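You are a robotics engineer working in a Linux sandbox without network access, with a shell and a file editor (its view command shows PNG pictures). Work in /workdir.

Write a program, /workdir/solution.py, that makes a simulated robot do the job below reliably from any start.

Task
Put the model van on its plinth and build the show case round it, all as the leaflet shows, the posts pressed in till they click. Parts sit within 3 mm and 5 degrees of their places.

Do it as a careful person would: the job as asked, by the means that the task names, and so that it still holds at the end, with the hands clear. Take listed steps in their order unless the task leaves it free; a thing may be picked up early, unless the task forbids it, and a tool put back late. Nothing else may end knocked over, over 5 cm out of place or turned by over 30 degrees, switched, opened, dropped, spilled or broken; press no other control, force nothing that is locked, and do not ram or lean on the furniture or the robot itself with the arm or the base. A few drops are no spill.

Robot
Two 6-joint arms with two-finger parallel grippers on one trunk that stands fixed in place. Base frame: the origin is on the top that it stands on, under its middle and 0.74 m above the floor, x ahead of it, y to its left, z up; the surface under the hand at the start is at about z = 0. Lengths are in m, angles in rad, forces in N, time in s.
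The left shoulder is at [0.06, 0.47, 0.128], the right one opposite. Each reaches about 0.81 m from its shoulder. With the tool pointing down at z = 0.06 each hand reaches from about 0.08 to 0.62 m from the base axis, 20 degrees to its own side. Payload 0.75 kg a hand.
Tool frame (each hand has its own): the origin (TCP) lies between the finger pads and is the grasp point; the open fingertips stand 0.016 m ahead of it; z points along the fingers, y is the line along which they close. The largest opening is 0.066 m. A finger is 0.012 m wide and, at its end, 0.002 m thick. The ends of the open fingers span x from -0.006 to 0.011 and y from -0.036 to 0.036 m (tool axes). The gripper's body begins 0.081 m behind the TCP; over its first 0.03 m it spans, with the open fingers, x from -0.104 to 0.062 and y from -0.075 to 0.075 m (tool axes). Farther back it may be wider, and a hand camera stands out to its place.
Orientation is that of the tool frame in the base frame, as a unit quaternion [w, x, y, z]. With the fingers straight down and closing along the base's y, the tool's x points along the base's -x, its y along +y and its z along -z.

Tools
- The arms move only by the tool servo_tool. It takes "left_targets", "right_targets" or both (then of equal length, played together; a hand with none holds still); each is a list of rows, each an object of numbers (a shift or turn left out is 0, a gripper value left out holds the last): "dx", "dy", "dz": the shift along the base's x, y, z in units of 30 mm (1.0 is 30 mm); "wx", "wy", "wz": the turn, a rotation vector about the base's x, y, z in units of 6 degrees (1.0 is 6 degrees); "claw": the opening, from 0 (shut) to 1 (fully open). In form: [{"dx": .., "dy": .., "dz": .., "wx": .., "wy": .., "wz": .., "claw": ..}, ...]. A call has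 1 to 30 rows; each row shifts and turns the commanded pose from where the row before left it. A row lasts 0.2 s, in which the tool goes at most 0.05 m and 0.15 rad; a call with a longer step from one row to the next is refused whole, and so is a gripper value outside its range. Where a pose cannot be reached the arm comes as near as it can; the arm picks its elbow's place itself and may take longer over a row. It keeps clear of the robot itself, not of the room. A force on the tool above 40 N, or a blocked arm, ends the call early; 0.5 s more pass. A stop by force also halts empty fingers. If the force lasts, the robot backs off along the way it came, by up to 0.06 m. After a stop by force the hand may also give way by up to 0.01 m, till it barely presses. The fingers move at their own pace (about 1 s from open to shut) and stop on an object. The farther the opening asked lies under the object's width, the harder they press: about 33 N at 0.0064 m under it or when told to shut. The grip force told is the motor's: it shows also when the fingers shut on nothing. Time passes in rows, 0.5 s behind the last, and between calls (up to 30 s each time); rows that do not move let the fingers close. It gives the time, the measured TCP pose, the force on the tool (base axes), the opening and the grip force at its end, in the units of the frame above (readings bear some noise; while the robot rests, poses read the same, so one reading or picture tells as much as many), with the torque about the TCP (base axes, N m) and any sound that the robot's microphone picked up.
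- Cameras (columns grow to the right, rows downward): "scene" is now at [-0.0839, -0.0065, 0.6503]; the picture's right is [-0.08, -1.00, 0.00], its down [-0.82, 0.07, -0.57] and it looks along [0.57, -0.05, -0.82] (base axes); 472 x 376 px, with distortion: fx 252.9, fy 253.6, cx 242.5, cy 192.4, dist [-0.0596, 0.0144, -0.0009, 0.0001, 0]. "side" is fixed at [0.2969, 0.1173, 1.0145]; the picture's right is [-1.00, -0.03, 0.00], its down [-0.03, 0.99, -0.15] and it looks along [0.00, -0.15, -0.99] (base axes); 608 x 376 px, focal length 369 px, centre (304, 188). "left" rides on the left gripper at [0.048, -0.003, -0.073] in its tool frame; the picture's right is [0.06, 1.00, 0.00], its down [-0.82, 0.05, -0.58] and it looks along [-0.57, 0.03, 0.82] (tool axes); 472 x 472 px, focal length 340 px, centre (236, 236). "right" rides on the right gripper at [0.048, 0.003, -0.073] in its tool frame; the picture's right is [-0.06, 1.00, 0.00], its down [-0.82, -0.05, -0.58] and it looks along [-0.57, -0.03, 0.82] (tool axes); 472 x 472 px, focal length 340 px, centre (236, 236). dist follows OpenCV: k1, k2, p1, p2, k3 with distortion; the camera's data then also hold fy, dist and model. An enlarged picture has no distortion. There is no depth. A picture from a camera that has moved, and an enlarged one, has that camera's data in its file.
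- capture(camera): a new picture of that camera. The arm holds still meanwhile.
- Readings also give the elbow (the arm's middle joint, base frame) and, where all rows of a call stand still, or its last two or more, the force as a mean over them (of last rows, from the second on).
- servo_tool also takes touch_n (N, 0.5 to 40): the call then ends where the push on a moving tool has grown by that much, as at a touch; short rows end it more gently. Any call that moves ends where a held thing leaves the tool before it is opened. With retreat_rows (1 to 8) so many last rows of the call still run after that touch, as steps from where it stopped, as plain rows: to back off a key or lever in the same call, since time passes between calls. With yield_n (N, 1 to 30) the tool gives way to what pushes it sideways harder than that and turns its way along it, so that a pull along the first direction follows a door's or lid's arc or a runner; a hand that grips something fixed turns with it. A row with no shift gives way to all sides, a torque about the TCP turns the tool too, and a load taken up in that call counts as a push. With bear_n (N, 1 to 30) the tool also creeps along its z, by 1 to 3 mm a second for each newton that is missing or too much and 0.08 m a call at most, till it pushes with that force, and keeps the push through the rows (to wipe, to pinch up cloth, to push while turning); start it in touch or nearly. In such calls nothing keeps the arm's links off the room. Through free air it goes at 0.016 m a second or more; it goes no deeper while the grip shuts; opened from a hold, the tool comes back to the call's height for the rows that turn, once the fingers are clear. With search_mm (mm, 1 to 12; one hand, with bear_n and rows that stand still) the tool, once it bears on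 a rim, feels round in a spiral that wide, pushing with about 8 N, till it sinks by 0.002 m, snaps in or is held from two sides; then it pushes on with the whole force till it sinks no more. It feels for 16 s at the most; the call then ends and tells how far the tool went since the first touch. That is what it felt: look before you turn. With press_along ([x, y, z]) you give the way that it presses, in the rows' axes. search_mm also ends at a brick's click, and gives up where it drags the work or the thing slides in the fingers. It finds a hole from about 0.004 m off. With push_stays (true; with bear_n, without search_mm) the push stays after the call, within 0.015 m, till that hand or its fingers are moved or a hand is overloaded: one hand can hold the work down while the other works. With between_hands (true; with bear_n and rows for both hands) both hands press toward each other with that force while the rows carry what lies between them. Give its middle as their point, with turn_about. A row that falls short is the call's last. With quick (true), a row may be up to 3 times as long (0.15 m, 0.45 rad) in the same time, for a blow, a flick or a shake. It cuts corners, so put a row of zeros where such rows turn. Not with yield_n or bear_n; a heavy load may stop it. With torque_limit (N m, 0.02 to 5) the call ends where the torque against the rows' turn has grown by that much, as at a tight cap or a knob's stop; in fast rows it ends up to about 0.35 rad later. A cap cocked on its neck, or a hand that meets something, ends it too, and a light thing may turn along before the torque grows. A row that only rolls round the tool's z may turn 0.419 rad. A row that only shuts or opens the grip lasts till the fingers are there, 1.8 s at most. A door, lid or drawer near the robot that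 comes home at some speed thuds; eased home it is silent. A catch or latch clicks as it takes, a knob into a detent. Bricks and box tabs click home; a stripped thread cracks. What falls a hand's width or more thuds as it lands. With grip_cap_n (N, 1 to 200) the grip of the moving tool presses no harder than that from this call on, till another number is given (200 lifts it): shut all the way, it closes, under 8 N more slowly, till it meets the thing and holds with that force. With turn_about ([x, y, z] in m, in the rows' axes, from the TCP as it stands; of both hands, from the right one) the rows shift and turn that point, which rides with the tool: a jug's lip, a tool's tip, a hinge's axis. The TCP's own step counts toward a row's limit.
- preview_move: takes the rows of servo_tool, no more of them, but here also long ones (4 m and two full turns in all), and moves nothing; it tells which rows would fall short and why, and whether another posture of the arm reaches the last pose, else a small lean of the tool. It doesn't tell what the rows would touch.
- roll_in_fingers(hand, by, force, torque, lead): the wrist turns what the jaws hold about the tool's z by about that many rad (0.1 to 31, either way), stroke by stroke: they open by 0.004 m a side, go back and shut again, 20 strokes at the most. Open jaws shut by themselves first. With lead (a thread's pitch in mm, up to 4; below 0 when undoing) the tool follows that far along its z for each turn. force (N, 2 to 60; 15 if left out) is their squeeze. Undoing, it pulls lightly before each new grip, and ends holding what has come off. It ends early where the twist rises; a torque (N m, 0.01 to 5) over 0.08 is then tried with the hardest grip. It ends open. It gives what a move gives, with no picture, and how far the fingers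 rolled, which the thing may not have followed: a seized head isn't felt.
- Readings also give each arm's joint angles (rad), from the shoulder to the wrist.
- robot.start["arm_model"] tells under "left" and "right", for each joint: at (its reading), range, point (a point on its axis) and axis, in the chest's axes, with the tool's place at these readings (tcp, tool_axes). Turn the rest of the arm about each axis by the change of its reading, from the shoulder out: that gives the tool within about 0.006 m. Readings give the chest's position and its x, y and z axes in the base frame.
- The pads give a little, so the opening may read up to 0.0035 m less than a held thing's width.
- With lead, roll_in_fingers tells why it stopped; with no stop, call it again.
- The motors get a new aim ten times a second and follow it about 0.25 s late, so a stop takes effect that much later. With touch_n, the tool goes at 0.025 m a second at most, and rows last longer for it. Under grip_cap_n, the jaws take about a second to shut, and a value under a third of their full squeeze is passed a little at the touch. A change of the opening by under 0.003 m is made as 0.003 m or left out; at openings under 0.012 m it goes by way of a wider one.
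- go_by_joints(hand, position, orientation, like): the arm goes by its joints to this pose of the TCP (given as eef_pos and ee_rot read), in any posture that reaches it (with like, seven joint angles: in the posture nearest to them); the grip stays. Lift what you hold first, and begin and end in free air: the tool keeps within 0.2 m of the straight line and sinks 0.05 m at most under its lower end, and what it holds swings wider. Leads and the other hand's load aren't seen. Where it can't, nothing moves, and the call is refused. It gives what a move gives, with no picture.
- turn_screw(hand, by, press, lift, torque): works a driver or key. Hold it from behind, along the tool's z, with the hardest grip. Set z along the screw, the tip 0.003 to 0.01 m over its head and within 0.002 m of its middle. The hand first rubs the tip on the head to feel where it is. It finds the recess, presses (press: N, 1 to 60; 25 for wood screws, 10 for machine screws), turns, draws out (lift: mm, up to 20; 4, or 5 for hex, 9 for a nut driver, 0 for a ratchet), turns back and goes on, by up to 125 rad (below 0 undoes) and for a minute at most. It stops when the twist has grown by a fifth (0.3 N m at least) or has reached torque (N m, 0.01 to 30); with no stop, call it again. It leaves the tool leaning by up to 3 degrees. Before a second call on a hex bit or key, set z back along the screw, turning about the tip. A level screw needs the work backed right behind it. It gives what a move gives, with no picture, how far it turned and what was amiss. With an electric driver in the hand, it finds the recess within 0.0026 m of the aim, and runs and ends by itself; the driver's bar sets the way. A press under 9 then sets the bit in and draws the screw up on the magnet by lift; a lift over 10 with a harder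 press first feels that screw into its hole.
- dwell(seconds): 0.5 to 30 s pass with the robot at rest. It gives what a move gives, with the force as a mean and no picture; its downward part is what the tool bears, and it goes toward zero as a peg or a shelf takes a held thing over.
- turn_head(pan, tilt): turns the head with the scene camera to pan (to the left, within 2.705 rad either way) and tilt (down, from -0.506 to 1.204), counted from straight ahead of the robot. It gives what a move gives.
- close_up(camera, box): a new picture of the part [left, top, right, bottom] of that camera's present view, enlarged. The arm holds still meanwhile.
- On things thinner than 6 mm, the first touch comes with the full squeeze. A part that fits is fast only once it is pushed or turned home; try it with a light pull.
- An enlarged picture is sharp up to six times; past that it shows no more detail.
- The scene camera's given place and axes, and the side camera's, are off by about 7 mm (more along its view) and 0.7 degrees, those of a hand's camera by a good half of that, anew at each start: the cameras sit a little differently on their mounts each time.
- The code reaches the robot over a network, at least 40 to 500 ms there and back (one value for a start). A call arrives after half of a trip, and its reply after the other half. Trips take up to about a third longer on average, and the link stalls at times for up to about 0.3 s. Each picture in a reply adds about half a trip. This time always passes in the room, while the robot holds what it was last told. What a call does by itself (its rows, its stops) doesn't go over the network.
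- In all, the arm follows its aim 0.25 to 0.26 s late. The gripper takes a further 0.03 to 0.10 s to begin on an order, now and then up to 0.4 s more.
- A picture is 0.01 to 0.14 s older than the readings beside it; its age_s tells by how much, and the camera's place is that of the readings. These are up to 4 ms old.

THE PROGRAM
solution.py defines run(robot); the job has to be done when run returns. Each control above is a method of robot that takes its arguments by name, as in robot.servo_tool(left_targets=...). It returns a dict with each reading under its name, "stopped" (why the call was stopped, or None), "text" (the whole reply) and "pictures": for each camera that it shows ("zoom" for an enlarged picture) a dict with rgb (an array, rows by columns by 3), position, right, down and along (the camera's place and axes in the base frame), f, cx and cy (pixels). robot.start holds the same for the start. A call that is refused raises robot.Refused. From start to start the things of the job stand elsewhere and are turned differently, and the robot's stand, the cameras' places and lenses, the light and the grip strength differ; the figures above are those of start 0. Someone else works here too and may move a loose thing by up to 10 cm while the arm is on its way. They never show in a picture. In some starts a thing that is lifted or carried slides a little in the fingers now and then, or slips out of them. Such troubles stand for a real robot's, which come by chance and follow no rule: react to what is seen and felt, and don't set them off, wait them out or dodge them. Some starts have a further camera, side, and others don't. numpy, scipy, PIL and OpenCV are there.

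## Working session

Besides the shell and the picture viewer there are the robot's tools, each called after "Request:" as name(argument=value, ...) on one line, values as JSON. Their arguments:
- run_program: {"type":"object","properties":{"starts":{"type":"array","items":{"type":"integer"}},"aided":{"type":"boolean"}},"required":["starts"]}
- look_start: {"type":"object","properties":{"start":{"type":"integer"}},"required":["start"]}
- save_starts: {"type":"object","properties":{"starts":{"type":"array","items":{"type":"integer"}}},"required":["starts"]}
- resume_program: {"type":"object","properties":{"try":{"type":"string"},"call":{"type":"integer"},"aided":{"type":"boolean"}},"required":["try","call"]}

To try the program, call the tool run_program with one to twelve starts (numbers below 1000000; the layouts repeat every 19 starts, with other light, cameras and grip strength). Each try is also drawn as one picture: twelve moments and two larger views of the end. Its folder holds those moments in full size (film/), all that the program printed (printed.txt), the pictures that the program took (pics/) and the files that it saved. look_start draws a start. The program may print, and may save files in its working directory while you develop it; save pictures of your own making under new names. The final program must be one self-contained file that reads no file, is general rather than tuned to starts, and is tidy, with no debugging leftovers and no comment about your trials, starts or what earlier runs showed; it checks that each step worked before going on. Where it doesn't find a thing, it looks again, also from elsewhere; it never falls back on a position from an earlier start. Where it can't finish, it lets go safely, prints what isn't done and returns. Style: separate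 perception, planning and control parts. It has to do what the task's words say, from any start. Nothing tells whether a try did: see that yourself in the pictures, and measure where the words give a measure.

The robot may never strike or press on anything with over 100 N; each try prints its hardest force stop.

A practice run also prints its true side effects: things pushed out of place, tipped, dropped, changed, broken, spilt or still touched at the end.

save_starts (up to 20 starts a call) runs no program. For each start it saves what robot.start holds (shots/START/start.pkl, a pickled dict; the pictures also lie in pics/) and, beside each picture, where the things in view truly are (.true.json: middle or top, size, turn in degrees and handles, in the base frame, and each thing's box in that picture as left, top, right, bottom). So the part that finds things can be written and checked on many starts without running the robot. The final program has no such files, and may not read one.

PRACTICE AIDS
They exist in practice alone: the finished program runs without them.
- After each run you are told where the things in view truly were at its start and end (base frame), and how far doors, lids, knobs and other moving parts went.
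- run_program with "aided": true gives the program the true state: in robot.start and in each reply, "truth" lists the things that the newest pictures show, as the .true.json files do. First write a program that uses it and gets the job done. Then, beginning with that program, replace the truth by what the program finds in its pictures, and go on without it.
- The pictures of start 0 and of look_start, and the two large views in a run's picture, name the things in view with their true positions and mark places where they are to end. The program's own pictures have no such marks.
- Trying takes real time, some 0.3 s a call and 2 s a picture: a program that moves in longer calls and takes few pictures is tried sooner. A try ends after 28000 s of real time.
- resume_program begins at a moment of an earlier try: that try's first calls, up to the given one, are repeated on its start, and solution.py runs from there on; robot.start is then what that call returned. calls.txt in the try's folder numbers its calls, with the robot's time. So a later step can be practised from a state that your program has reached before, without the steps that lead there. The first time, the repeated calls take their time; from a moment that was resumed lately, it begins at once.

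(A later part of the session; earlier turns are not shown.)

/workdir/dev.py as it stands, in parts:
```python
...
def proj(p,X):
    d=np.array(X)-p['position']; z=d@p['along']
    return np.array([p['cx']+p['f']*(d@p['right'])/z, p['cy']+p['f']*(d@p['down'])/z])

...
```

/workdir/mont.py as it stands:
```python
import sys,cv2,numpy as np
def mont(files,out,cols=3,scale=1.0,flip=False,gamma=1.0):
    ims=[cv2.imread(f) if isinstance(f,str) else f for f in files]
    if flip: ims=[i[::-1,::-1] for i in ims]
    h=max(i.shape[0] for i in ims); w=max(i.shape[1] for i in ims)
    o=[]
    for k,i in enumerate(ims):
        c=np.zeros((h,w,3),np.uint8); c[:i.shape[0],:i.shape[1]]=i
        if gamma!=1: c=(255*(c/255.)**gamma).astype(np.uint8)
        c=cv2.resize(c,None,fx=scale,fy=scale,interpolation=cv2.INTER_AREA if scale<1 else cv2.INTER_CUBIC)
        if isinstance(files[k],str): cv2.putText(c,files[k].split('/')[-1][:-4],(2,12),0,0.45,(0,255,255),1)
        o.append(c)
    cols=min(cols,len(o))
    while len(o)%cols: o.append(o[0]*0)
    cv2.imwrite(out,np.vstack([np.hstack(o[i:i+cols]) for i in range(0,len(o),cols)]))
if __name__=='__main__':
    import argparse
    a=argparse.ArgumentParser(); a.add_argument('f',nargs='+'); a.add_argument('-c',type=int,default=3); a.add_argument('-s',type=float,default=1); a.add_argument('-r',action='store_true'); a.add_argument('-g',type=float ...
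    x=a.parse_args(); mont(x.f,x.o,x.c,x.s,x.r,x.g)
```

View /workdir/pics/m.png

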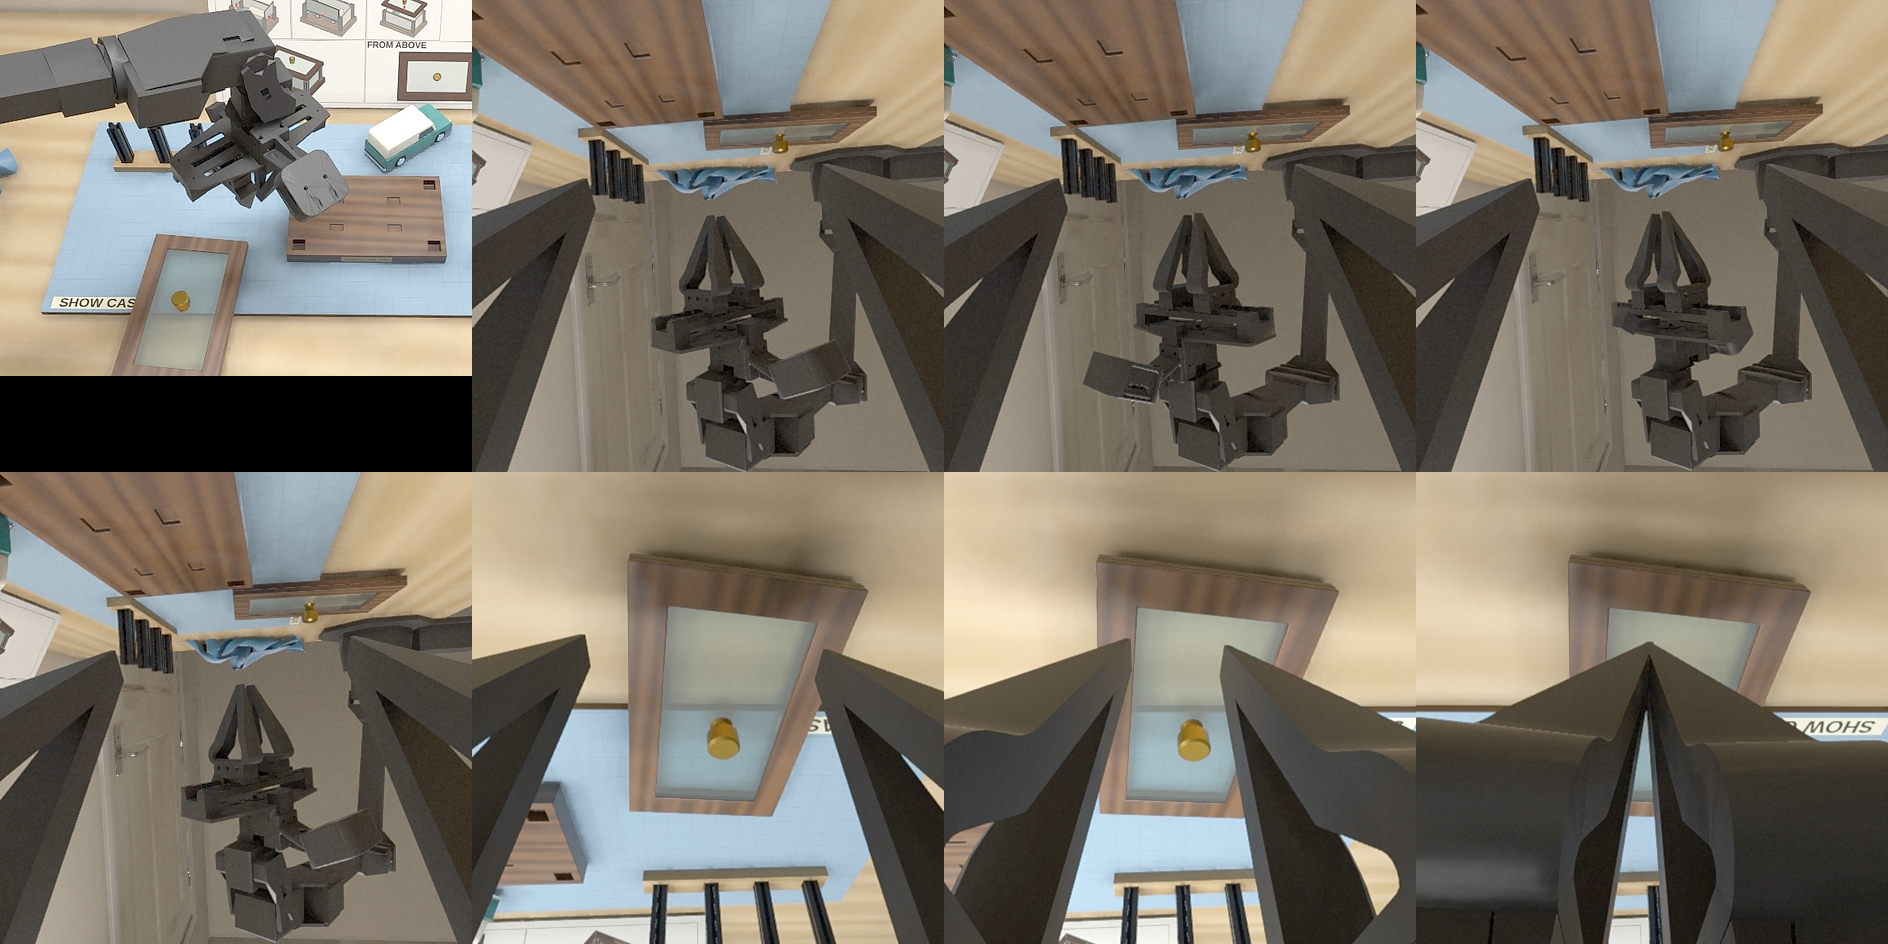

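```bash
cd /workdir; python3 - <<'E'
import pickle,cv2,numpy as np
from mont import mont
L=pickle.load(open('runs/008_start0/log.pkl','rb'))
o=[]
for i in (7,9,10,26,28,29):
    l=L[i]; print(l['read'][l['cam']+'_opening'])
    im=l['pic']['rgb'][:,:,::-1]; im=(255*(im/255.)**0.55).astype(np.uint8)
    im=cv2.resize(im[140:],None,fx=1.4,fy=1.4,interpolation=cv2.INTER_CUBIC)
    for u in range(0,472,50): cv2.line(im,(int(u*1.4),0),(int(u*1.4),6),(0,0,255)); cv2.putText(im,str(u),(int(u*1.4),16),0,0.35,(0,0,255))
    for v in range(150,472,50): cv2.line(im,(0,int((v-140)*1.4)),(6,int((v-140)*1.4)),(0,0,255)); cv2.putText(im,str(v),(8,int((v-140)*1.4)),0,0.35,(0,0,255))
    o.append(im)
mont(o,'pics/m.png',3)
E
```

```text
0.066
0.026
0.013
0.066
0.026
0.013
```

View /workdir/pics/m.png

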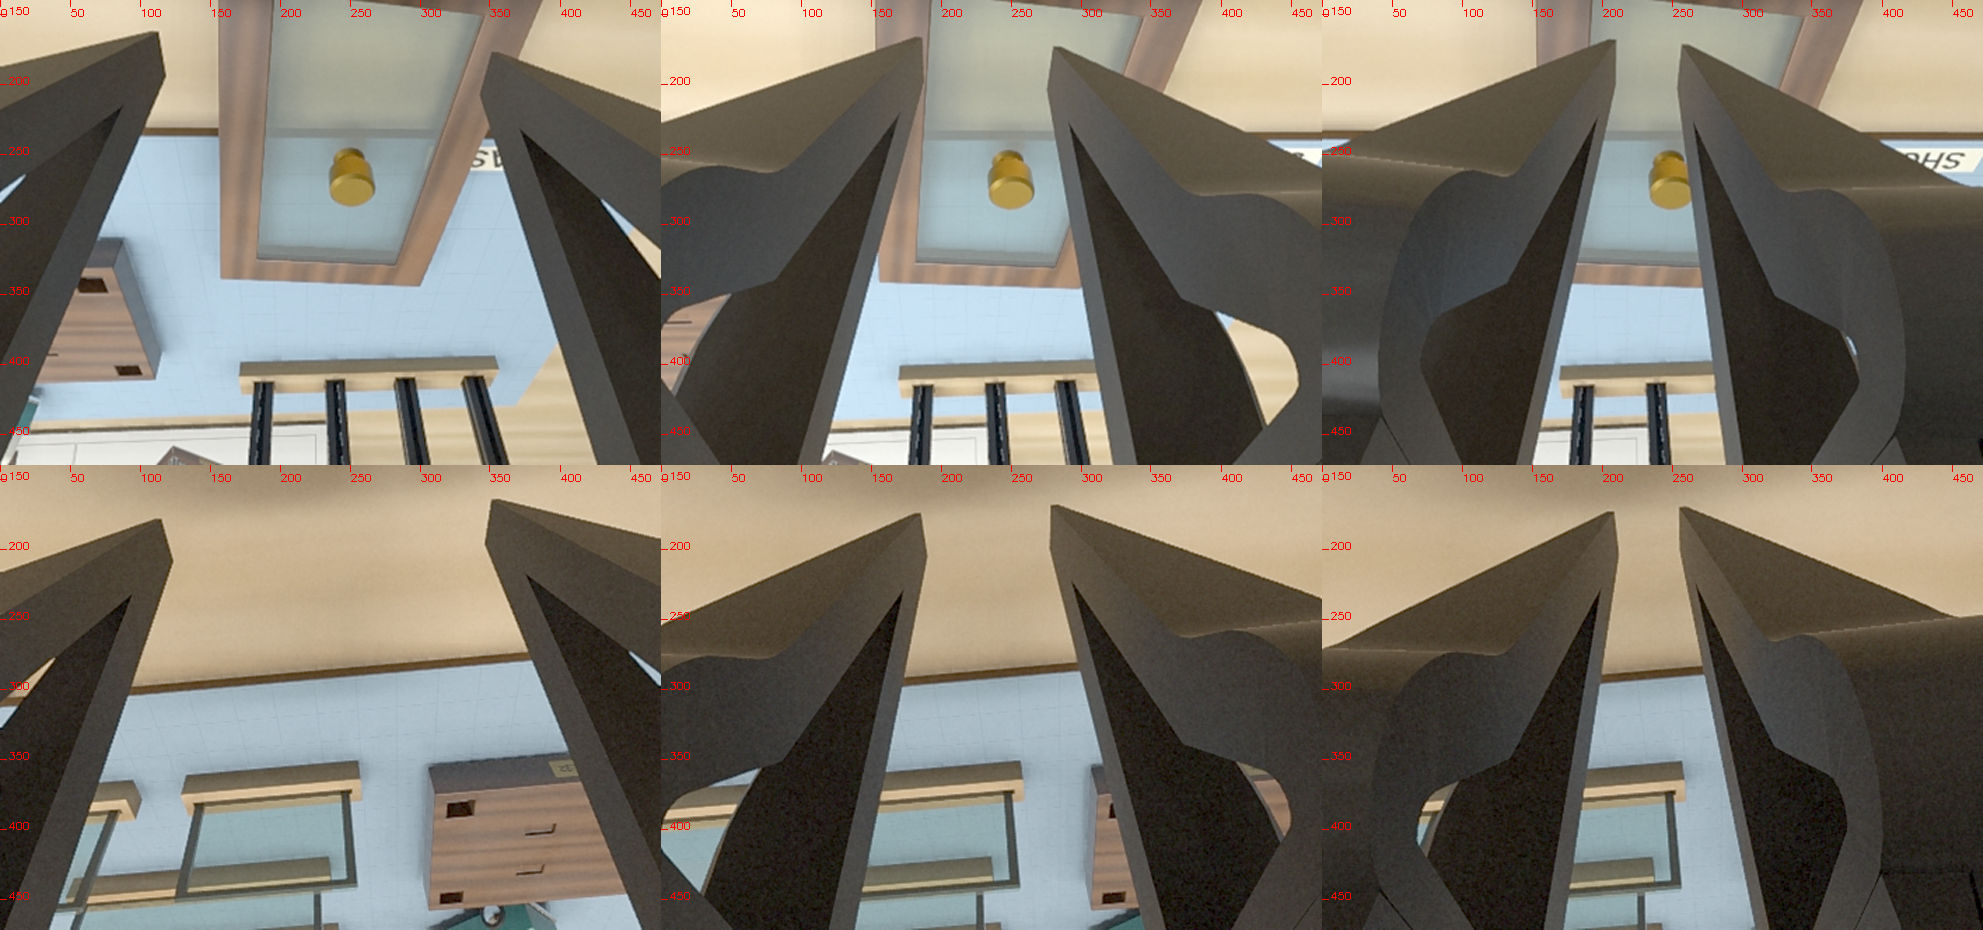

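```bash
mkdir -p /workdir/src; cd /workdir; cat > src/a_geom.py <<'E'
"""Puts the model van on its plinth and builds the show case round it.

Parts of this file:
  geometry    poses and the arms' kinematics
  models      shapes of the kit's parts and of the hand
  perception  fits those shapes to the edges in the pictures
  planning    picks hand, grasp and route for each part
  control     moves the arms and carries out the leaflet's steps

World poses are 4 x 4 matrices in the board's frame: the origin lies on the table under the
plinth's middle, x points away from the name plate, y to the left, z up.
"""
import itertools

import cv2
import numpy as np
from scipy.ndimage import gaussian_filter1d, maximum_filter1d
from scipy.spatial import ConvexHull
from scipy.spatial.transform import Rotation

MM = 1e-3
DEG = np.pi / 180


# ======================================================================================
# Geometry
# ======================================================================================

def turn(vector):
    return cv2.Rodrigues(np.asarray(vector, float))[0]


def turn_vector(rot):
    return Rotation.from_matrix(rot).as_rotvec()


def pose(position=(0, 0, 0), rot=None):
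    T = np.eye(4)
    T[:3, 3] = position
    if rot is not None:
        T[:3, :3] = rot
    return T


def flat_pose(x, y, z, yaw=0.0):
    return pose((x, y, z), turn((0, 0, yaw)))


def inverse(T):
    return pose(-T[:3, :3].T @ T[:3, 3], T[:3, :3].T)


def apply(T, points):
    return np.asarray(points, float) @ T[:3, :3].T + T[:3, 3]


def shifted(T, shift):
    return pose(T[:3, 3] + shift, T[:3, :3])


def raised(T, height):
    return shifted(T, (0, 0, height))


def nudged(T, step):
    """T shifted by step[:3] and turned about its own origin by step[3:], in the outer axes."""
    return pose(T[:3, 3] + step[:3], turn(step[3:]) @ T[:3, :3])


def gap(goal, T):
    """The step that nudges T to goal."""
    return np.r_[goal[:3, 3] - T[:3, 3], turn_vector(goal[:3, :3] @ T[:3, :3].T)]


def local_step(step):
    return pose(step[:3], turn(step[3:]))


def cross_matrix(v):
    return np.array([[0, -v[2], v[1]], [v[2], 0, -v[0]], [-v[1], v[0], 0]])


def nearest_rotation(matrix):
    u, _, vt = np.linalg.svd(matrix)
    return u @ vt


def yaw_of(T):
    return np.arctan2(T[1, 0] - T[0, 1], T[0, 0] + T[1, 1])


def lean_of(T):
    return np.arccos(np.clip(T[2, 2], -1, 1))


def norm(v):
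    return float(np.linalg.norm(v))


def spread(shift, angle):
    """Six standard deviations, from a shift's and a turn's (one number or three each)."""
    return np.r_[np.broadcast_to(shift, 3), np.broadcast_to(angle, 3)].astype(float)


class Kinematics:
    """An arm's six turning joints, in the base frame."""

    JOINTS = [0, 1, 3, 4, 5, 6]

    def __init__(self, model, chest):
        self.home = np.array(model["at"])[self.JOINTS]
        self.limits = np.array(model["range"])[self.JOINTS]
        self.points = np.array(model["point"])[self.JOINTS] + chest
        axes = np.array(model["axis"])[self.JOINTS]
        self.axes = axes / np.linalg.norm(axes, axis=1)[:, None]
        self.tool = pose(np.array(model["tcp"]) + chest, nearest_rotation(np.array(model["tool_axes"]).T))
        self.shoulder = self.points[1]

    def chain(self, q):
        """The tool's pose, and a point on each joint's axis and its direction."""
        T, points, axes = np.eye(4), np.empty((6, 3)), np.empty((6, 3))
        for i in range(6):
            points[i], axes[i] = apply(T, self.points[i]), T[:3, :3] @ self.axes[i]
            rot = turn(self.axes[i] * (q[i] - self.home[i]))
            T = T @ pose(self.points[i] - rot @ self.points[i], rot)
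        return T @ self.tool, points, axes

    def forward(self, q):
        T, points, axes = self.chain(q)
        return T, np.vstack([np.cross(axes, T[:3, 3] - points).T, axes.T])

    def solve(self, goal, q):
        """Joint angles near q that reach goal, or None."""
        q = np.array(q, float)
        for _ in range(25):
            T, jac = self.forward(q)
            error = gap(goal, T)
            if np.abs(error).max() < 2e-5:
                return q
            step = np.linalg.solve(jac.T @ jac + 1e-6 * np.eye(6), jac.T @ error)
            q += step * min(1.0, 0.4 / np.abs(step).max())
        return None
E
cat > src/c_track.py <<'E'

# ======================================================================================
# Perception: fitting the models to pictures
# ======================================================================================

class View:
    """A picture without distortion, and the frame of the camera that took it."""

    def __init__(self, picture, camera):
        self.rgb = picture["rgb"].astype(np.float32)
        self.f = float(picture["f"])
        self.centre = np.array([picture["cx"], picture["cy"]], float) - 0.5
        self.size = np.array(self.rgb.shape[1::-1])
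        self.camera = camera

    def pixels(self, points):
        return points[..., :2] / points[..., 2:] * self.f + self.centre

    def rays(self, pixels):
        return np.c_[(pixels - self.centre) / self.f, np.ones(len(pixels))]

    def shows(self, pixels, margin=0):
        return ((pixels >= margin) & (pixels <= self.size - 1 - margin)).all(-1)

    def colours(self, pixels):
        grid = pixels.astype(np.float32).reshape(len(pixels), -1, 2)
        found = cv2.remap(self.rgb, grid[..., 0], grid[..., 1], cv2.INTER_LINEAR, borderMode=cv2.BORDER_REPLICATE)
        return found.reshape(pixels.shape[:-1] + (3,))


def stated_camera(picture):
    axes = np.array([picture["right"], picture["down"], picture["along"]], float).T
    return pose(picture["position"], nearest_rotation(axes))


def cast(view, bodies, pixels):
    """For each pixel: depth, owning body's index and material of the nearest modelled surface."""
    rays = view.rays(pixels)
    depth, owner, material = np.full(len(rays), np.inf), np.full(len(rays), -1), np.zeros(len(rays), int)
    to_camera = inverse(view.camera.T)
    for index, body in enumerate(bodies):
        T = to_camera @ body.T
        origin, local = inverse(T)[:3, 3], rays @ T[:3, :3]
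        for solid in body.shape.solids:
            corners = apply(T, solid.corners)
            if corners[:, 2].max() < 5 * MM:
                continue
            chosen = np.arange(len(rays))
            if corners[:, 2].min() > 2 * MM:
                outline = view.pixels(corners)
                chosen = np.flatnonzero(((pixels >= outline.min(0)) & (pixels <= outline.max(0))).all(1))
            if not len(chosen):
                continue
            slope = local[chosen] @ solid.normals.T
            reach = (solid.offsets - solid.normals @ origin) / np.where(np.abs(slope) < 1e-12, 1e-12, slope)
            entering = np.where(slope < 0, reach, -np.inf)
            near, far = entering.max(1), np.where(slope < 0, np.inf, reach).min(1)
            hit = (near < far) & (near > 0) & (near < depth[chosen])
            chosen = chosen[hit]
            depth[chosen], owner[chosen] = near[hit], index
            material[chosen] = solid.materials[entering[hit].argmax(1)]
    return depth, owner, material


class Edges:
    """Points on the visible model edges of some bodies in one view, with the contrast across each."""

    def __init__(self, view, bodies, wanted, spacing=5.0, band=2.0):
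        self.view, self.bodies = view, bodies
        parts = [self.sample(index, spacing) for index, body in enumerate(bodies) if body in wanted]
        self.body, self.line, self.point, self.direction = (np.concatenate(column) for column in zip(*parts))
        self.project()
        if not len(self.body):
            self.contrast, self.weight = np.zeros((0, 3)), np.zeros(0)
            return
        sides = np.array([-band, -0.05, 0.05, band])
        probes = self.pixel[:, None] + sides[:, None] * self.normal[:, None]
        depth, owner, material = (a.reshape(-1, 4) for a in cast(view, bodies, probes.reshape(-1, 2)))
        own = (owner[:, 1:3] == self.body[:, None]) & (np.abs(depth[:, 1:3] - self.seen[:, 2:]) < 1.5 * MM)
        open_view = depth[:, 1:3].min(1) > self.seen[:, 2] - 1.5 * MM
        trust = EDGE_TRUST[material[:, 1], material[:, 2]]
        clean = ((FAMILY[material[:, 0]] == FAMILY[material[:, 1]])
                 & (FAMILY[material[:, 3]] == FAMILY[material[:, 2]]))
        self.contrast, self.weight = CONTRAST[material[:, 1], material[:, 2]], trust
        self.material = material[:, 1:3]
        self.keep(own.any(1) & open_view & clean & (trust > 0))

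    def sample(self, index, spacing):
        body = self.bodies[index]
        lines = body.shape.lines
        ends = apply(inverse(self.view.camera.T) @ body.T, lines)
        depth = np.maximum(ends[..., 2], 15 * MM)
        length = np.linalg.norm(np.diff(ends[..., :2] / depth[..., None], axis=1)[:, 0], axis=1) * self.view.f
        count = np.where(ends[..., 2].max(1) > 15 * MM, np.minimum(np.round(length / spacing), 400), 0).astype(int)
        line = np.repeat(np.arange(len(lines)), count)
        share = (np.arange(len(line)) - np.repeat(np.cumsum(count) - count, count) + 0.5) / count[line]
        share = share * depth[line, 0] / (share * depth[line, 0] + (1 - share) * depth[line, 1])
        seen = ends[line, 0] + share[:, None] * (ends[line, 1] - ends[line, 0])
        inside = seen[:, 2] > 15 * MM
        inside[inside] = self.view.shows(self.view.pixels(seen[inside]), 4)
        line, share = line[inside], share[inside]
        span = lines[line, 1] - lines[line, 0]
        return (np.full(len(line), index), line + 1000 * index, lines[line, 0] + share[:, None] * span,
                span / np.linalg.norm(span, axis=1)[:, None])

    def keep(self, chosen):
        for name, value in list(vars(self).items()):
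            if isinstance(value, np.ndarray):
                setattr(self, name, value[chosen])

    def project(self):
        poses = np.array([body.T for body in self.bodies])[self.body]
        camera = self.view.camera.T
        self.world = np.einsum("nij,nj->ni", poses[:, :3, :3], self.point) + poses[:, :3, 3]
        self.seen = (self.world - camera[:3, 3]) @ camera[:3, :3]
        self.pixel = self.view.pixels(self.seen)
        along = np.einsum("nij,nj->ni", poses[:, :3, :3], self.direction) @ camera[:3, :3]
        tangent = along[:, :2] - self.seen[:, :2] * along[:, 2:] / self.seen[:, 2:]
        tangent /= np.linalg.norm(tangent, axis=1)[:, None] + 1e-12
        self.normal = np.c_[-tangent[:, 1], tangent[:, 0]]

    def slopes(self, free):
        """How far each point moves across its edge, in pixels, for a step of each free frame."""
        depth = self.seen[:, 2:]
        pull = np.c_[self.normal, -(self.normal * self.seen[:, :2]).sum(1) / depth[:, 0]] * self.view.f / depth
        pull = pull @ self.view.camera.T[:3, :3].T
        slopes = np.zeros((len(pull), 6 * len(free)))
        for k, frame in enumerate(free):
            moves = np.array([body.rides_on(frame) for body in self.bodies], float)[self.body]
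            moves -= self.view.camera.rides_on(frame)
            slopes[:, 6 * k:6 * k + 6] = moves[:, None] * np.c_[pull, np.cross(self.world - frame.T[:3, 3], pull)]
        return slopes

    def scan(self, reach):
        """Reads the picture across each edge: the expected contrast's strength, by offset."""
        step = 0.5 if reach < 12 else 1.0
        self.offsets = tuple(np.arange(-np.ceil(reach) - 2, np.ceil(reach) + 2.01, step))
        self.anchor = self.pixel.copy()
        if not len(self.body):
            self.strength = self.rise = np.zeros((0, len(self.offsets)))
            return
        tangent = np.c_[self.normal[:, 1], -self.normal[:, 0]]
        grid = (self.pixel[:, None, None] + np.array(self.offsets)[:, None, None] * self.normal[:, None, None]
                + np.arange(-1.5, 2)[:, None] * tangent[:, None, None])
        colours = self.view.colours(grid).mean(2)
        self.rise = gaussian_filter1d(np.einsum("nsc,nc->ns", colours, self.contrast), 0.8 / step, order=1) / step
        level = gaussian_filter1d(colours.mean(2), 2.0 / step) + 20
        self.strength = np.where(self.view.shows(grid[:, :, 1], 1), self.rise / level, 0)

    def support(self):
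        """Each offset's vote for being the edge, between 0 and 1."""
        return np.clip((self.strength - FAINT_EDGE) / (CLEAR_EDGE - FAINT_EDGE), 0, 1) ** 0.5 * (
            self.strength / (maximum_filter1d(self.strength, 7, axis=1) + 1e-9)).clip(0, 1) ** 2

    def match(self, reach):
        """Picks for each point the likeliest edge within reach pixels, to a fraction of a pixel."""
        self.scan(reach)
        offsets, rise = np.array(self.offsets), self.rise
        peak = np.zeros(rise.shape, bool)
        peak[:, 1:-1] = (rise[:, 1:-1] >= rise[:, :-2]) & (rise[:, 1:-1] > rise[:, 2:])
        merit = np.where(peak & (np.abs(offsets) <= reach), self.strength, 0) * np.exp(-(offsets / reach) ** 2)
        best, rows = np.clip(merit.argmax(1), 1, len(offsets) - 2), np.arange(len(rise))
        left, mid, right = (rise[rows, best + k] for k in (-1, 0, 1))
        self.target = offsets[best] + (offsets[1] - offsets[0]) * np.clip(
            0.5 * (right - left) / (2 * mid - left - right + 1e-9), -1, 1)
        strength = np.where(merit.max(1, initial=0) > 0, self.strength[rows, best], 0)
        self.quality = np.clip((strength - FAINT_EDGE) / (CLEAR_EDGE - FAINT_EDGE), 0, 1)

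    def misses(self):
        return self.target - ((self.pixel - self.anchor) * self.normal).sum(1)

    def agreement(self, chosen=None):
        """The share of points that lie on an edge of the picture, and the number of points."""
        weight = self.weight * (1 if chosen is None else np.isin(
            self.body, [k for k, body in enumerate(self.bodies) if body in chosen]))
        tolerance = 1.0 + 0.2 * MM * self.view.f / self.seen[:, 2]
        return (weight * (self.quality > 0.1) * (np.abs(self.misses()) < tolerance)).sum(), weight.sum()


FAINT_EDGE, CLEAR_EDGE = 0.012, 0.06


class Belief:
    """What is known of a frame's pose before a fit: it lies at mean in the frame anchor (or the world)."""

    def __init__(self, frame, deviation, anchor=None, mean=None, axes=None):
        self.frame, self.anchor = frame, anchor
        self.mean = inverse(self.origin()) @ frame.T if mean is None else mean
        deviation = np.asarray(deviation, float)
        self.root = np.diag(1 / deviation) if deviation.ndim == 1 else np.linalg.inv(np.linalg.cholesky(deviation))
        if axes is not None:
            self.root = self.root @ np.kron(np.eye(2), axes.T)

    def origin(self):
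        return np.eye(4) if self.anchor is None else self.anchor.T

    def rows(self, free):
        origin = self.origin()
        root = self.root @ np.kron(np.eye(2), origin[:3, :3].T)
        slopes = np.zeros((6, 6 * len(free)))
        for k, frame in enumerate(free):
            moves = float(self.frame.rides_on(frame)) - float(self.anchor is not None and self.anchor.rides_on(frame))
            block = np.eye(6)
            block[:3, 3:] = -cross_matrix(self.frame.T[:3, 3] - frame.T[:3, 3])
            slopes[:, 6 * k:6 * k + 6] = moves * block
        return root @ slopes, root @ gap(origin @ self.mean, self.frame.T)


class Fit:
    """Moves the frames that the beliefs name until the bodies' edges lie on those of the views."""

    def __init__(self, views, bodies, wanted, beliefs):
        self.views, self.bodies, self.wanted, self.beliefs = views, bodies, wanted, beliefs
        self.free = list(dict.fromkeys(belief.frame for belief in beliefs))
        self.edges, self.covariance = [], None

    def prior(self):
        slopes, misses = zip(*(belief.rows(self.free) for belief in self.beliefs))
        return np.vstack(slopes), np.concatenate(misses)

    def step(self, step):
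        for k, frame in enumerate(self.free):
            frame.T = nudged(frame.T, step[6 * k:6 * k + 6])

    def search(self, rounds=2):
        """Votes over the whole range that the beliefs allow; for starts that are many pixels off."""
        rng = np.random.default_rng(0)
        for round_ in range(rounds):
            prior, prior_miss = self.prior()
            root = np.linalg.cholesky(np.linalg.inv(prior.T @ prior)) * (1.0 if round_ == 0 else 0.4)
            tables = []
            for view in self.views:
                edges = Edges(view, self.bodies, self.wanted, spacing=6.0)
                if len(edges.body) > 4:
                    edges.keep(rng.permutation(len(edges.body))[:350])
                    slopes = edges.slopes(self.free) @ root
                    edges.scan(np.clip(3.2 * np.percentile(np.linalg.norm(slopes, axis=1), 80), 12, 90))
                    tables.append((slopes, edges.support(), edges.weight))
            if not tables:
                return self
            widest = max(np.percentile(np.linalg.norm(slopes, axis=1), 70) for slopes, _, _ in tables)
            crowd, tolerance = rng.standard_normal((2500, len(root))) * 1.1, max(widest / 5, 1.5)
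            crowd[0] = 0
            for _ in range(8):
                score = -1.0 * (((crowd @ (prior @ root).T) - prior_miss) ** 2).sum(1)
                for slopes, support, weight in tables:
                    score += self.votes(crowd @ slopes.T, support, tolerance) @ weight
                best = crowd[np.argsort(-score)[:40]]
                pairs = rng.integers(0, len(best), (3, 900))
                crowd = np.vstack([best, best[pairs[0] // 2] + 0.5 * (best[pairs[1]] - best[pairs[2]])
                                   + 0.02 * rng.standard_normal((900, len(root)))])
                tolerance = max(tolerance * 0.7, 1.2)
            self.step(root @ best[0])
        return self

    @staticmethod
    def votes(shifts, support, tolerance):
        table = gaussian_filter1d(maximum_filter1d(support, 2 * int(tolerance) + 1, axis=1), tolerance / 2, axis=1)
        table -= table.mean(1, keepdims=True)
        table[:, [0, -1]] = 0
        index = np.clip(np.rint(shifts + table.shape[1] // 2), 0, table.shape[1] - 1).astype(int)
        return table[np.arange(len(table)), index]

    def refine(self, reaches=(6, 3, 2)):
        for reach in reaches:
            self.edges = [Edges(view, self.bodies, self.wanted, spacing=4.0) for view in self.views]
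            for edges in self.edges:
                edges.match(reach)
            for cut in (reach, 0.6 * reach, 0.4 * reach, 0.4 * reach):
                slopes, misses = self.prior()
                hessian, gradient = slopes.T @ slopes, slopes.T @ misses
                for edges in self.edges:
                    slopes, misses, weight = edges.slopes(self.free), edges.misses(), self.weights(edges, cut)
                    hessian += slopes.T @ (slopes * weight[:, None])
                    gradient += slopes.T @ (misses * weight)
                self.covariance = np.linalg.inv(hessian)
                self.step(self.covariance @ gradient)
                for edges in self.edges:
                    edges.project()
        return self

    @staticmethod
    def weights(edges, cut):
        """Points of one line share that line's error, so together they count for little more than one."""
        scale = edges.view.f / edges.seen[:, 2]
        weight = edges.weight * edges.quality / (1 + (edges.misses() / (cut * 0.5 + 0.05 * MM * scale)) ** 2) ** 2
        _, line, count = np.unique(edges.line, return_inverse=True, return_counts=True)
        return weight / (0.3 ** 2 + count[line] * (0.08 ** 2 + (0.04 * MM * scale) ** 2))

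    def agreement(self, chosen=None):
        """The share of the chosen bodies' edge points that were found, and how many there were."""
        found, total = np.sum([edges.agreement(chosen) for edges in self.edges], axis=0)
        return found / max(total, 1e-9), total

    def uncertainty(self, frame):
        k = 6 * self.free.index(frame)
        return self.covariance[k:k + 6, k:k + 6]
E
cat > src/b_model.py <<'E'

# ======================================================================================
# Models
# ======================================================================================

# Material: its usual colour, and the family whose members may border on each other unnoticed.
MATERIALS = {
    "room": ((190, 165, 125), "room"), "mat": ((150, 185, 220), "mat"), "rim": ((70, 55, 35), "rim"),
    "walnut": ((112, 78, 58), "walnut"), "walnut side": ((55, 45, 42), "walnut side"), "hole": ((45, 30, 22), "hole"),
    "beech": ((205, 168, 115), "beech"), "beech side": ((115, 92, 55), "beech side"),
    "post": ((24, 27, 32), "post"), "finger": ((48, 46, 43), "finger"), "frame": ((52, 62, 62), "frame"),
    "teal": ((32, 105, 100), "teal"), "cream": ((225, 217, 203), "cream"), "tyre": ((22, 22, 24), "tyre"),
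    "hub": ((160, 175, 190), "hub"), "brass": ((140, 98, 18), "brass"), "glass": ((120, 145, 150), "glass"),
    "hidden": ((0, 0, 0), "hidden"),
}
MATERIAL = {name: k for k, name in enumerate(MATERIALS)}
FAMILY = np.array([list(MATERIALS).index(family) for _, family in MATERIALS.values()])


def edge_tables():
    """For each pair of materials: the direction of the change in colour, and how far to trust it."""
    colours = np.array([colour for colour, _ in MATERIALS.values()], float)
    change = colours[None] - colours[:, None]
    grey = change.mean(2, keepdims=True)
    contrast = grey + 2.5 * (change - grey)
    contrast /= np.linalg.norm(contrast, axis=2, keepdims=True) + 1e-9
    trust = (np.linalg.norm(change, axis=2) > 45).astype(float)
    for first, second, value in (
            ("hidden", None, 0), ("room", "beech", 0), ("room", "beech side", 0), ("room", "cream", 0),
            ("walnut side", "mat", 0.15), ("beech side", "mat", 0.15), ("walnut side", "walnut", 0),
            ("rim", "room", 0.1), ("hole", "walnut", 0.3)):
        rows, columns = MATERIAL[first], slice(None) if second is None else MATERIAL[second]
        trust[rows, columns] = trust[columns, rows] = value
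    return contrast, trust


CONTRAST, EDGE_TRUST = edge_tables()


class Solid:
    """A convex solid round some corners; side is the material of the faces that don't look up."""

    def __init__(self, corners, material, side=None, traced=True):
        self.corners = np.asarray(corners, float)
        hull = ConvexHull(self.corners)
        planes, face = np.unique(np.round(hull.equations, 6) + 0.0, axis=0, return_inverse=True)
        self.normals, self.offsets = planes[:, :3], -planes[:, 3]
        self.materials = np.where(self.normals[:, 2] > 0.5, MATERIAL[material], MATERIAL[side or material])
        pairs = {tuple(sorted(np.delete(simplex, k))) for i, simplex in enumerate(hull.simplices) for k in range(3)
                 if face[i] != face[hull.neighbors[i, k]]}
        self.lines = self.corners[np.array(sorted(pairs))] if traced else np.zeros((0, 2, 3))


class Shape:
    def __init__(self, solids, lines=()):
        self.solids = solids
        self.lines = np.concatenate([solid.lines for solid in solids] + [np.reshape(lines, (-1, 2, 3))])


class Frame:
    """A pose that may ride on another frame."""

    def __init__(self, T, parent=None):
        self.parent, self.local = parent, np.array(T)

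    @property
    def T(self):
        return self.local if self.parent is None else self.parent.T @ self.local

    @T.setter
    def T(self, T):
        self.local = T if self.parent is None else inverse(self.parent.T) @ T

    def rides_on(self, frame):
        return self is frame or (self.parent is not None and self.parent.rides_on(frame))


class Body(Frame):
    def __init__(self, name, shape, T, parent=None):
        super().__init__(T, parent)
        self.name, self.shape = name, shape


def block(xs, ys, zs):
    """The corners of a box, from millimetres."""
    return np.array(list(itertools.product(xs, ys, zs)), float) * MM


def slab(x, y, half_x, half_y, zs):
    return block((x - half_x, x + half_x), (y - half_y, y + half_y), zs)
E
cat > bp.py <<'E'
import pickle,sys,cv2,numpy as np
exec(open('src/a_geom.py').read()+open('src/b_model.py').read()+open('src/c_track.py').read())
L=pickle.load(open('runs/008_start0/log.pkl','rb'))
# finger corner triangulation with the nominal camera
def camtool(l):
    r=l['read'];h=l['cam'];q=r[h+'_ee_rot']
    return inverse(pose(r[h+'_eef_pos'],Rotation.from_quat([*q[1:],q[0]]).as_matrix()))@stated_camera(l['pic'])
print(camtool(L[7]).round(4),camtool(L[26]).round(4),sep='\n')
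for i,pts in ((7,[(113,163),(118,194),(351,177),(343,207),(0,398),(0,188),(428,472),(472,222)]),(26,[(115,178),(123,208),(351,164),(347,196),(15,472),(0,216),(461,472),(472,192)])):
    C=camtool(L[i]); v=View(L[i]['pic'],None); r=v.rays(np.array(pts,float))@C[:3,:3].T
    for k in (0,1):
        a,b=r[k],r[k+2]; t=np.linalg.lstsq(np.c_[a,-b],[0,-0.066,0],rcond=None)[0]; print(i,(C[:3,3]+t[0]*a).round(4),(C[:3,3]+t[1]*b).round(4))
    for k in (4,6):
        y=-0.033 if k==4 else 0.033; print('far',(C[:3,3]+r[k]*(y-C[1,3])/r[k][1]).round(4))
E
python3 bp.py
```

```text
[[ 6.060e-02 -8.176e-01 -5.725e-01  4.750e-02]
 [ 9.982e-01  4.910e-02  3.550e-02 -2.900e-03]
 [-9.000e-04 -5.736e-01  8.191e-01 -7.300e-02]
 [ 0.000e+00  0.000e+00  0.000e+00  1.000e+00]]
[[-6.210e-02 -8.175e-01 -5.726e-01  4.680e-02]
 [ 9.981e-01 -5.040e-02 -3.620e-02  2.300e-03]
 [ 8.000e-04 -5.737e-01  8.191e-01 -7.350e-02]
 [ 0.000e+00  0.000e+00  0.000e+00  1.000e+00]]
7 [ 0.0085 -0.034   0.0144] [0.0084 0.032  0.0144]
7 [-0.001  -0.0339  0.0144] [-0.0013  0.0321  0.0142]
far [-0.0003 -0.033  -0.0471]
far [-0.015   0.033  -0.0493]
26 [ 0.0073 -0.0343  0.0144] [0.0074 0.0317 0.0144]
26 [-0.0023 -0.0343  0.0139] [-0.0023  0.0317  0.0139]
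far [-0.0073 -0.033  -0.0529]
far [-0.0146  0.033  -0.0517]
```

```bash
cd /workdir; cat > shapes_dev.py <<'E'
P=dict(mat_x=145,mat_y=370,mat_cx=20,mat_z=8,pl_x=59,pl_y=94,pl_z=28,so_x=45,so_y=80,so_h=7.6,wh_x=18.5,wh_y0=-34,wh_y1=34,wh_hx=5,wh_hy=8,
 rk_x=90,rk_y=236,rk_hx=13,rk_hy=90,rk_z=21,pr_hx=7.5,pr_e=7,pr_z=21,
 po_h=7,po_c=3.25,po_g=2,po_f=3.25,po_fz=4,po_l=72,po_z=9,
 pl_h=76,ps_h=41,pa_l=61,pa_t=1.5,pa_f=4,pa_z=9,
 l1x=30,l2x=115,ly=-236,sx=-58,s1y=-178,s2y=-300,
 li_x=56,li_y=91,li_z=10,li_wx=35,li_wy=70,kn_r=8,kn_z0=20,kn_z1=30,
 f_xa=8,f_xb=-1.8,f_z=14.3,f_t=1.5,f_xc=30,f_g1=5,f_xd=-20,f_g2=5,f_xe=30,f_w=25)
def make(P):
    g=type('G',(),P)
    S={}
    so=[Solid(slab(g.mat_cx,0,g.mat_x,g.mat_y,(0,g.mat_z)),'mat','rim'),Solid(slab(g.rk_x,g.rk_y,g.rk_hx,g.rk_hy,(8,g.rk_z)),'beech','beech side')]
    for x,y,h in ((g.l1x,g.ly,g.pl_h),(g.l2x,g.ly,g.pl_h),(g.sx,g.s1y,g.ps_h),(g.sx,g.s2y,g.ps_h)):
        so.append(Solid(slab(x,y,g.pr_hx,h+g.pr_e,(8,g.pr_z)),'beech','beech side'))
    S['board']=Shape(so)
    so=[Solid(slab(0,0,g.pl_x,g.pl_y,(8,g.pl_z)),'walnut','walnut side')]
    for a in(-1,1):
        for b in(-1,1): so.append(Solid(slab(a*g.so_x,b*g.so_y,g.so_h,g.so_h,(g.pl_z-1,g.pl_z+0.002)),'hole'))
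    S['plinth']=Shape(so)
    so=[Solid(slab(0,0,g.po_c,g.po_c,(0,g.po_l)),'post')]
    for a in(-1,1):
        for b in(-1,1): so.append(Solid(np.vstack([block((a*g.po_g,a*g.po_h),(b*g.po_g,b*g.po_h),(0,g.po_l-g.po_fz)),block((a*g.po_f,a*g.po_h),(b*g.po_f,b*g.po_h),(g.po_l,))]),'post'))
    S['post']=Shape(so)
    for n,h in(('long',g.pl_h),('short',g.ps_h)):
        t=(-g.pa_t,g.pa_t)
        S[n]=Shape([Solid(block(t,ys,zs),'frame') for ys,zs in (((-h,h),(0,g.pa_f)),((-h,h),(g.pa_l-g.pa_f,g.pa_l)),((-h,-h+g.pa_f),(0,g.pa_l)),((h-g.pa_f,h),(0,g.pa_l)))])
    ring=[(g.kn_r*np.cos(a),g.kn_r*np.sin(a),z) for a in np.arange(16)*np.pi/8 for z in(g.kn_z0,g.kn_z1)]
    S['lid']=Shape([Solid(slab(0,0,g.li_x,g.li_y,(0,g.li_z)),'walnut','walnut side'),Solid(slab(0,0,g.li_wx,g.li_wy,(g.li_z-1,g.li_z+0.002)),'glass'),Solid(np.array(ring)*MM,'brass')])
    for s in(-1,1):
        c=np.array([(g.f_xa,0,g.f_z),(g.f_xb,0,g.f_z),(g.f_xa,g.f_t,g.f_z),(g.f_xb,g.f_t,g.f_z),(g.f_xc,g.f_g1,-50),(g.f_xd,g.f_g2,-50),(g.f_xe,g.f_w,-50),(g.f_xd,g.f_w,-50)])*MM*[1,s,1]
        S['finger',s]=Shape([Solid(c,'finger')])
    return S
E
cat > calib.py <<'E'
import pickle,sys,time
exec(open('src/a_geom.py').read()+open('src/b_model.py').read()+open('src/c_track.py').read())
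exec(open('shapes_dev.py').read())
from mont import mont
np.set_printoptions(suppress=True,linewidth=200,precision=2)
def readpose(r,h):
    q=r[h+'_ee_rot']; return pose(r[h+'_eef_pos'],Rotation.from_quat([*q[1:],q[0]]).as_matrix())
def draw(fit,k=0,sc=2,g=0.7):
    e=fit.edges[k]; im=(255*(e.view.rgb[:,:,::-1]/255)**g).astype(np.uint8); im=cv2.resize(im,None,fx=sc,fy=sc,interpolation=cv2.INTER_CUBIC)
    for p,m,q in zip(e.pixel,e.misses(),e.quality):
        c=(0,255,0) if abs(m)<0.5 else (0,255,255) if abs(m)<1.2 else (0,0,255)
        if q<0.1: c=(255,0,255)
        cv2.circle(im,tuple(np.round(((p+0.5)*sc-0.5)*16).astype(int)),16 if sc>1 else 8,c,-1,shift=4)
    return im
E
cat > cal_f.py <<'E'
exec(open('calib.py').read())
from scipy.optimize import least_squares
L=pickle.load(open('runs/008_start0/log.pkl','rb'))
# finger silhouettes: far edge, tip edge, outer ridge, by hand-seeded line search
def lines(p,s,o):
    xa,xb,z,t,xd,g2,xe,w=p
    c=np.array([[(xb,0,z),(xd,g2,-50)],[(xa,0,z),(xb,0,z)],[(xa,t,z),(xe,w,-50)]])*MM
    c[...,1]+=o/2; c[...,1]*=s; return c
idx={'left':[7,8,9,10],'right':[26,27,28,29]}
C0={h:inverse(readpose(L[i[0]]['read'],h))@stated_camera(L[i[0]]['pic']) for h,i in idx.items()}
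x=np.r_[8,-1.8,14.3,1.5,-20,5,25,25,np.zeros(14)]
def cam(x,h): d=x[8:14] if h=='left' else x[14:20]; return nudged(C0[h],d*[MM,MM,MM,DEG,DEG,DEG])
def seg(x,h,i,s): return View(L[i]['pic'],None).pixels(apply(inverse(cam(x,h)),lines(x[:8],s,L[i]['read'][h+'_opening']+x[20 if h=='left' else 21]*MM)))
for reach,far in ((10,0.15),(8,0.3),(8,0.5),(4,0.6),(2,0.6),(2,0.6)):
    M=[]
    for h in idx:
        for i in idx[h]:
            v=View(L[i]['pic'],None)
            for s in(-1,1):
                for k,(a,b) in enumerate(seg(x,h,i,s)):
                    d=(b-a)/norm(b-a); n=np.array([-d[1],d[0]])*s*(1,1,-1)[k]
                    ts=np.arange(4,min(norm(b-a)*(far*0.6 if k==2 else far if k==0 else 1)-3,300),3.); pts=a+ts[:,None]*d; pts=pts[v.shows(pts,6)]
                    if not len(pts): continue
                    off=np.arange(-reach,reach+.01,0.25); c=v.colours(pts[:,None]+off[:,None]*n).mean(2); r=gaussian_filter1d(c,3,order=1,axis=1); bi=r.argmax(1)
                    ok=r.max(1)>1.5
                    if ok.any(): M.append((h,i,s,k,(pts+off[bi][:,None]*n)[ok]))
    def res(x):
        o=[]
        for h,i,s,k,pts in M:
            a,b=seg(x,h,i,s)[k]; d=(b-a)/norm(b-a); o.append((pts-a)@[-d[1],d[0]])
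        return np.r_[np.concatenate(o),x[8:20]/np.tile([2,2,2,.3,.3,.3],2)*2,x[20:]/0.3]
    r=least_squares(res,x,loss='soft_l1',f_scale=0.3); x=r.x; print(reach,len(r.fun),np.median(abs(r.fun)),x)
E
python3 cal_f.py
```

```text
10 526 0.11765395675621777 [  8.    -2.    14.43   1.37 -25.49   6.28  19.49  33.79  -0.55   1.12  -0.02   0.17  -0.06  -0.26   0.55   1.22   0.02  -0.13   0.05  -0.02  -0.13  -0.13]
8 1029 0.10661593845785113 [  7.81  -2.09  14.42   1.87 -25.29   6.45  20.49  30.47  -0.45   1.28   0.06   0.25  -0.15  -0.22   0.45   1.24  -0.06  -0.13   0.1   -0.01  -0.13  -0.13]
8 1538 0.06678651499303448 [  7.89  -2.08  14.4    1.64 -25.56   6.54  20.36  30.8   -0.42   1.3    0.12   0.26  -0.18  -0.21   0.42   1.28  -0.12  -0.1    0.13  -0.02  -0.15  -0.12]
4 1765 0.033849368644767446 [  7.9   -2.03  14.38   1.73 -25.62   6.57  20.37  30.78  -0.42   1.3    0.14   0.26  -0.17  -0.2    0.42   1.29  -0.14  -0.1    0.15  -0.01  -0.16  -0.14]
2 1761 0.015299927123283139 [  7.92  -2.01  14.4    1.72 -25.64   6.58  20.38  30.76  -0.42   1.32   0.12   0.27  -0.16  -0.19   0.42   1.3   -0.12  -0.09   0.16  -0.01  -0.16  -0.15]
2 1762 0.009387277314069593 [  7.9   -2.04  14.37   1.69 -25.65   6.59  20.34  30.86  -0.41   1.32   0.13   0.27  -0.19  -0.2    0.41   1.3   -0.13  -0.09   0.15  -0.01  -0.16  -0.15]
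```

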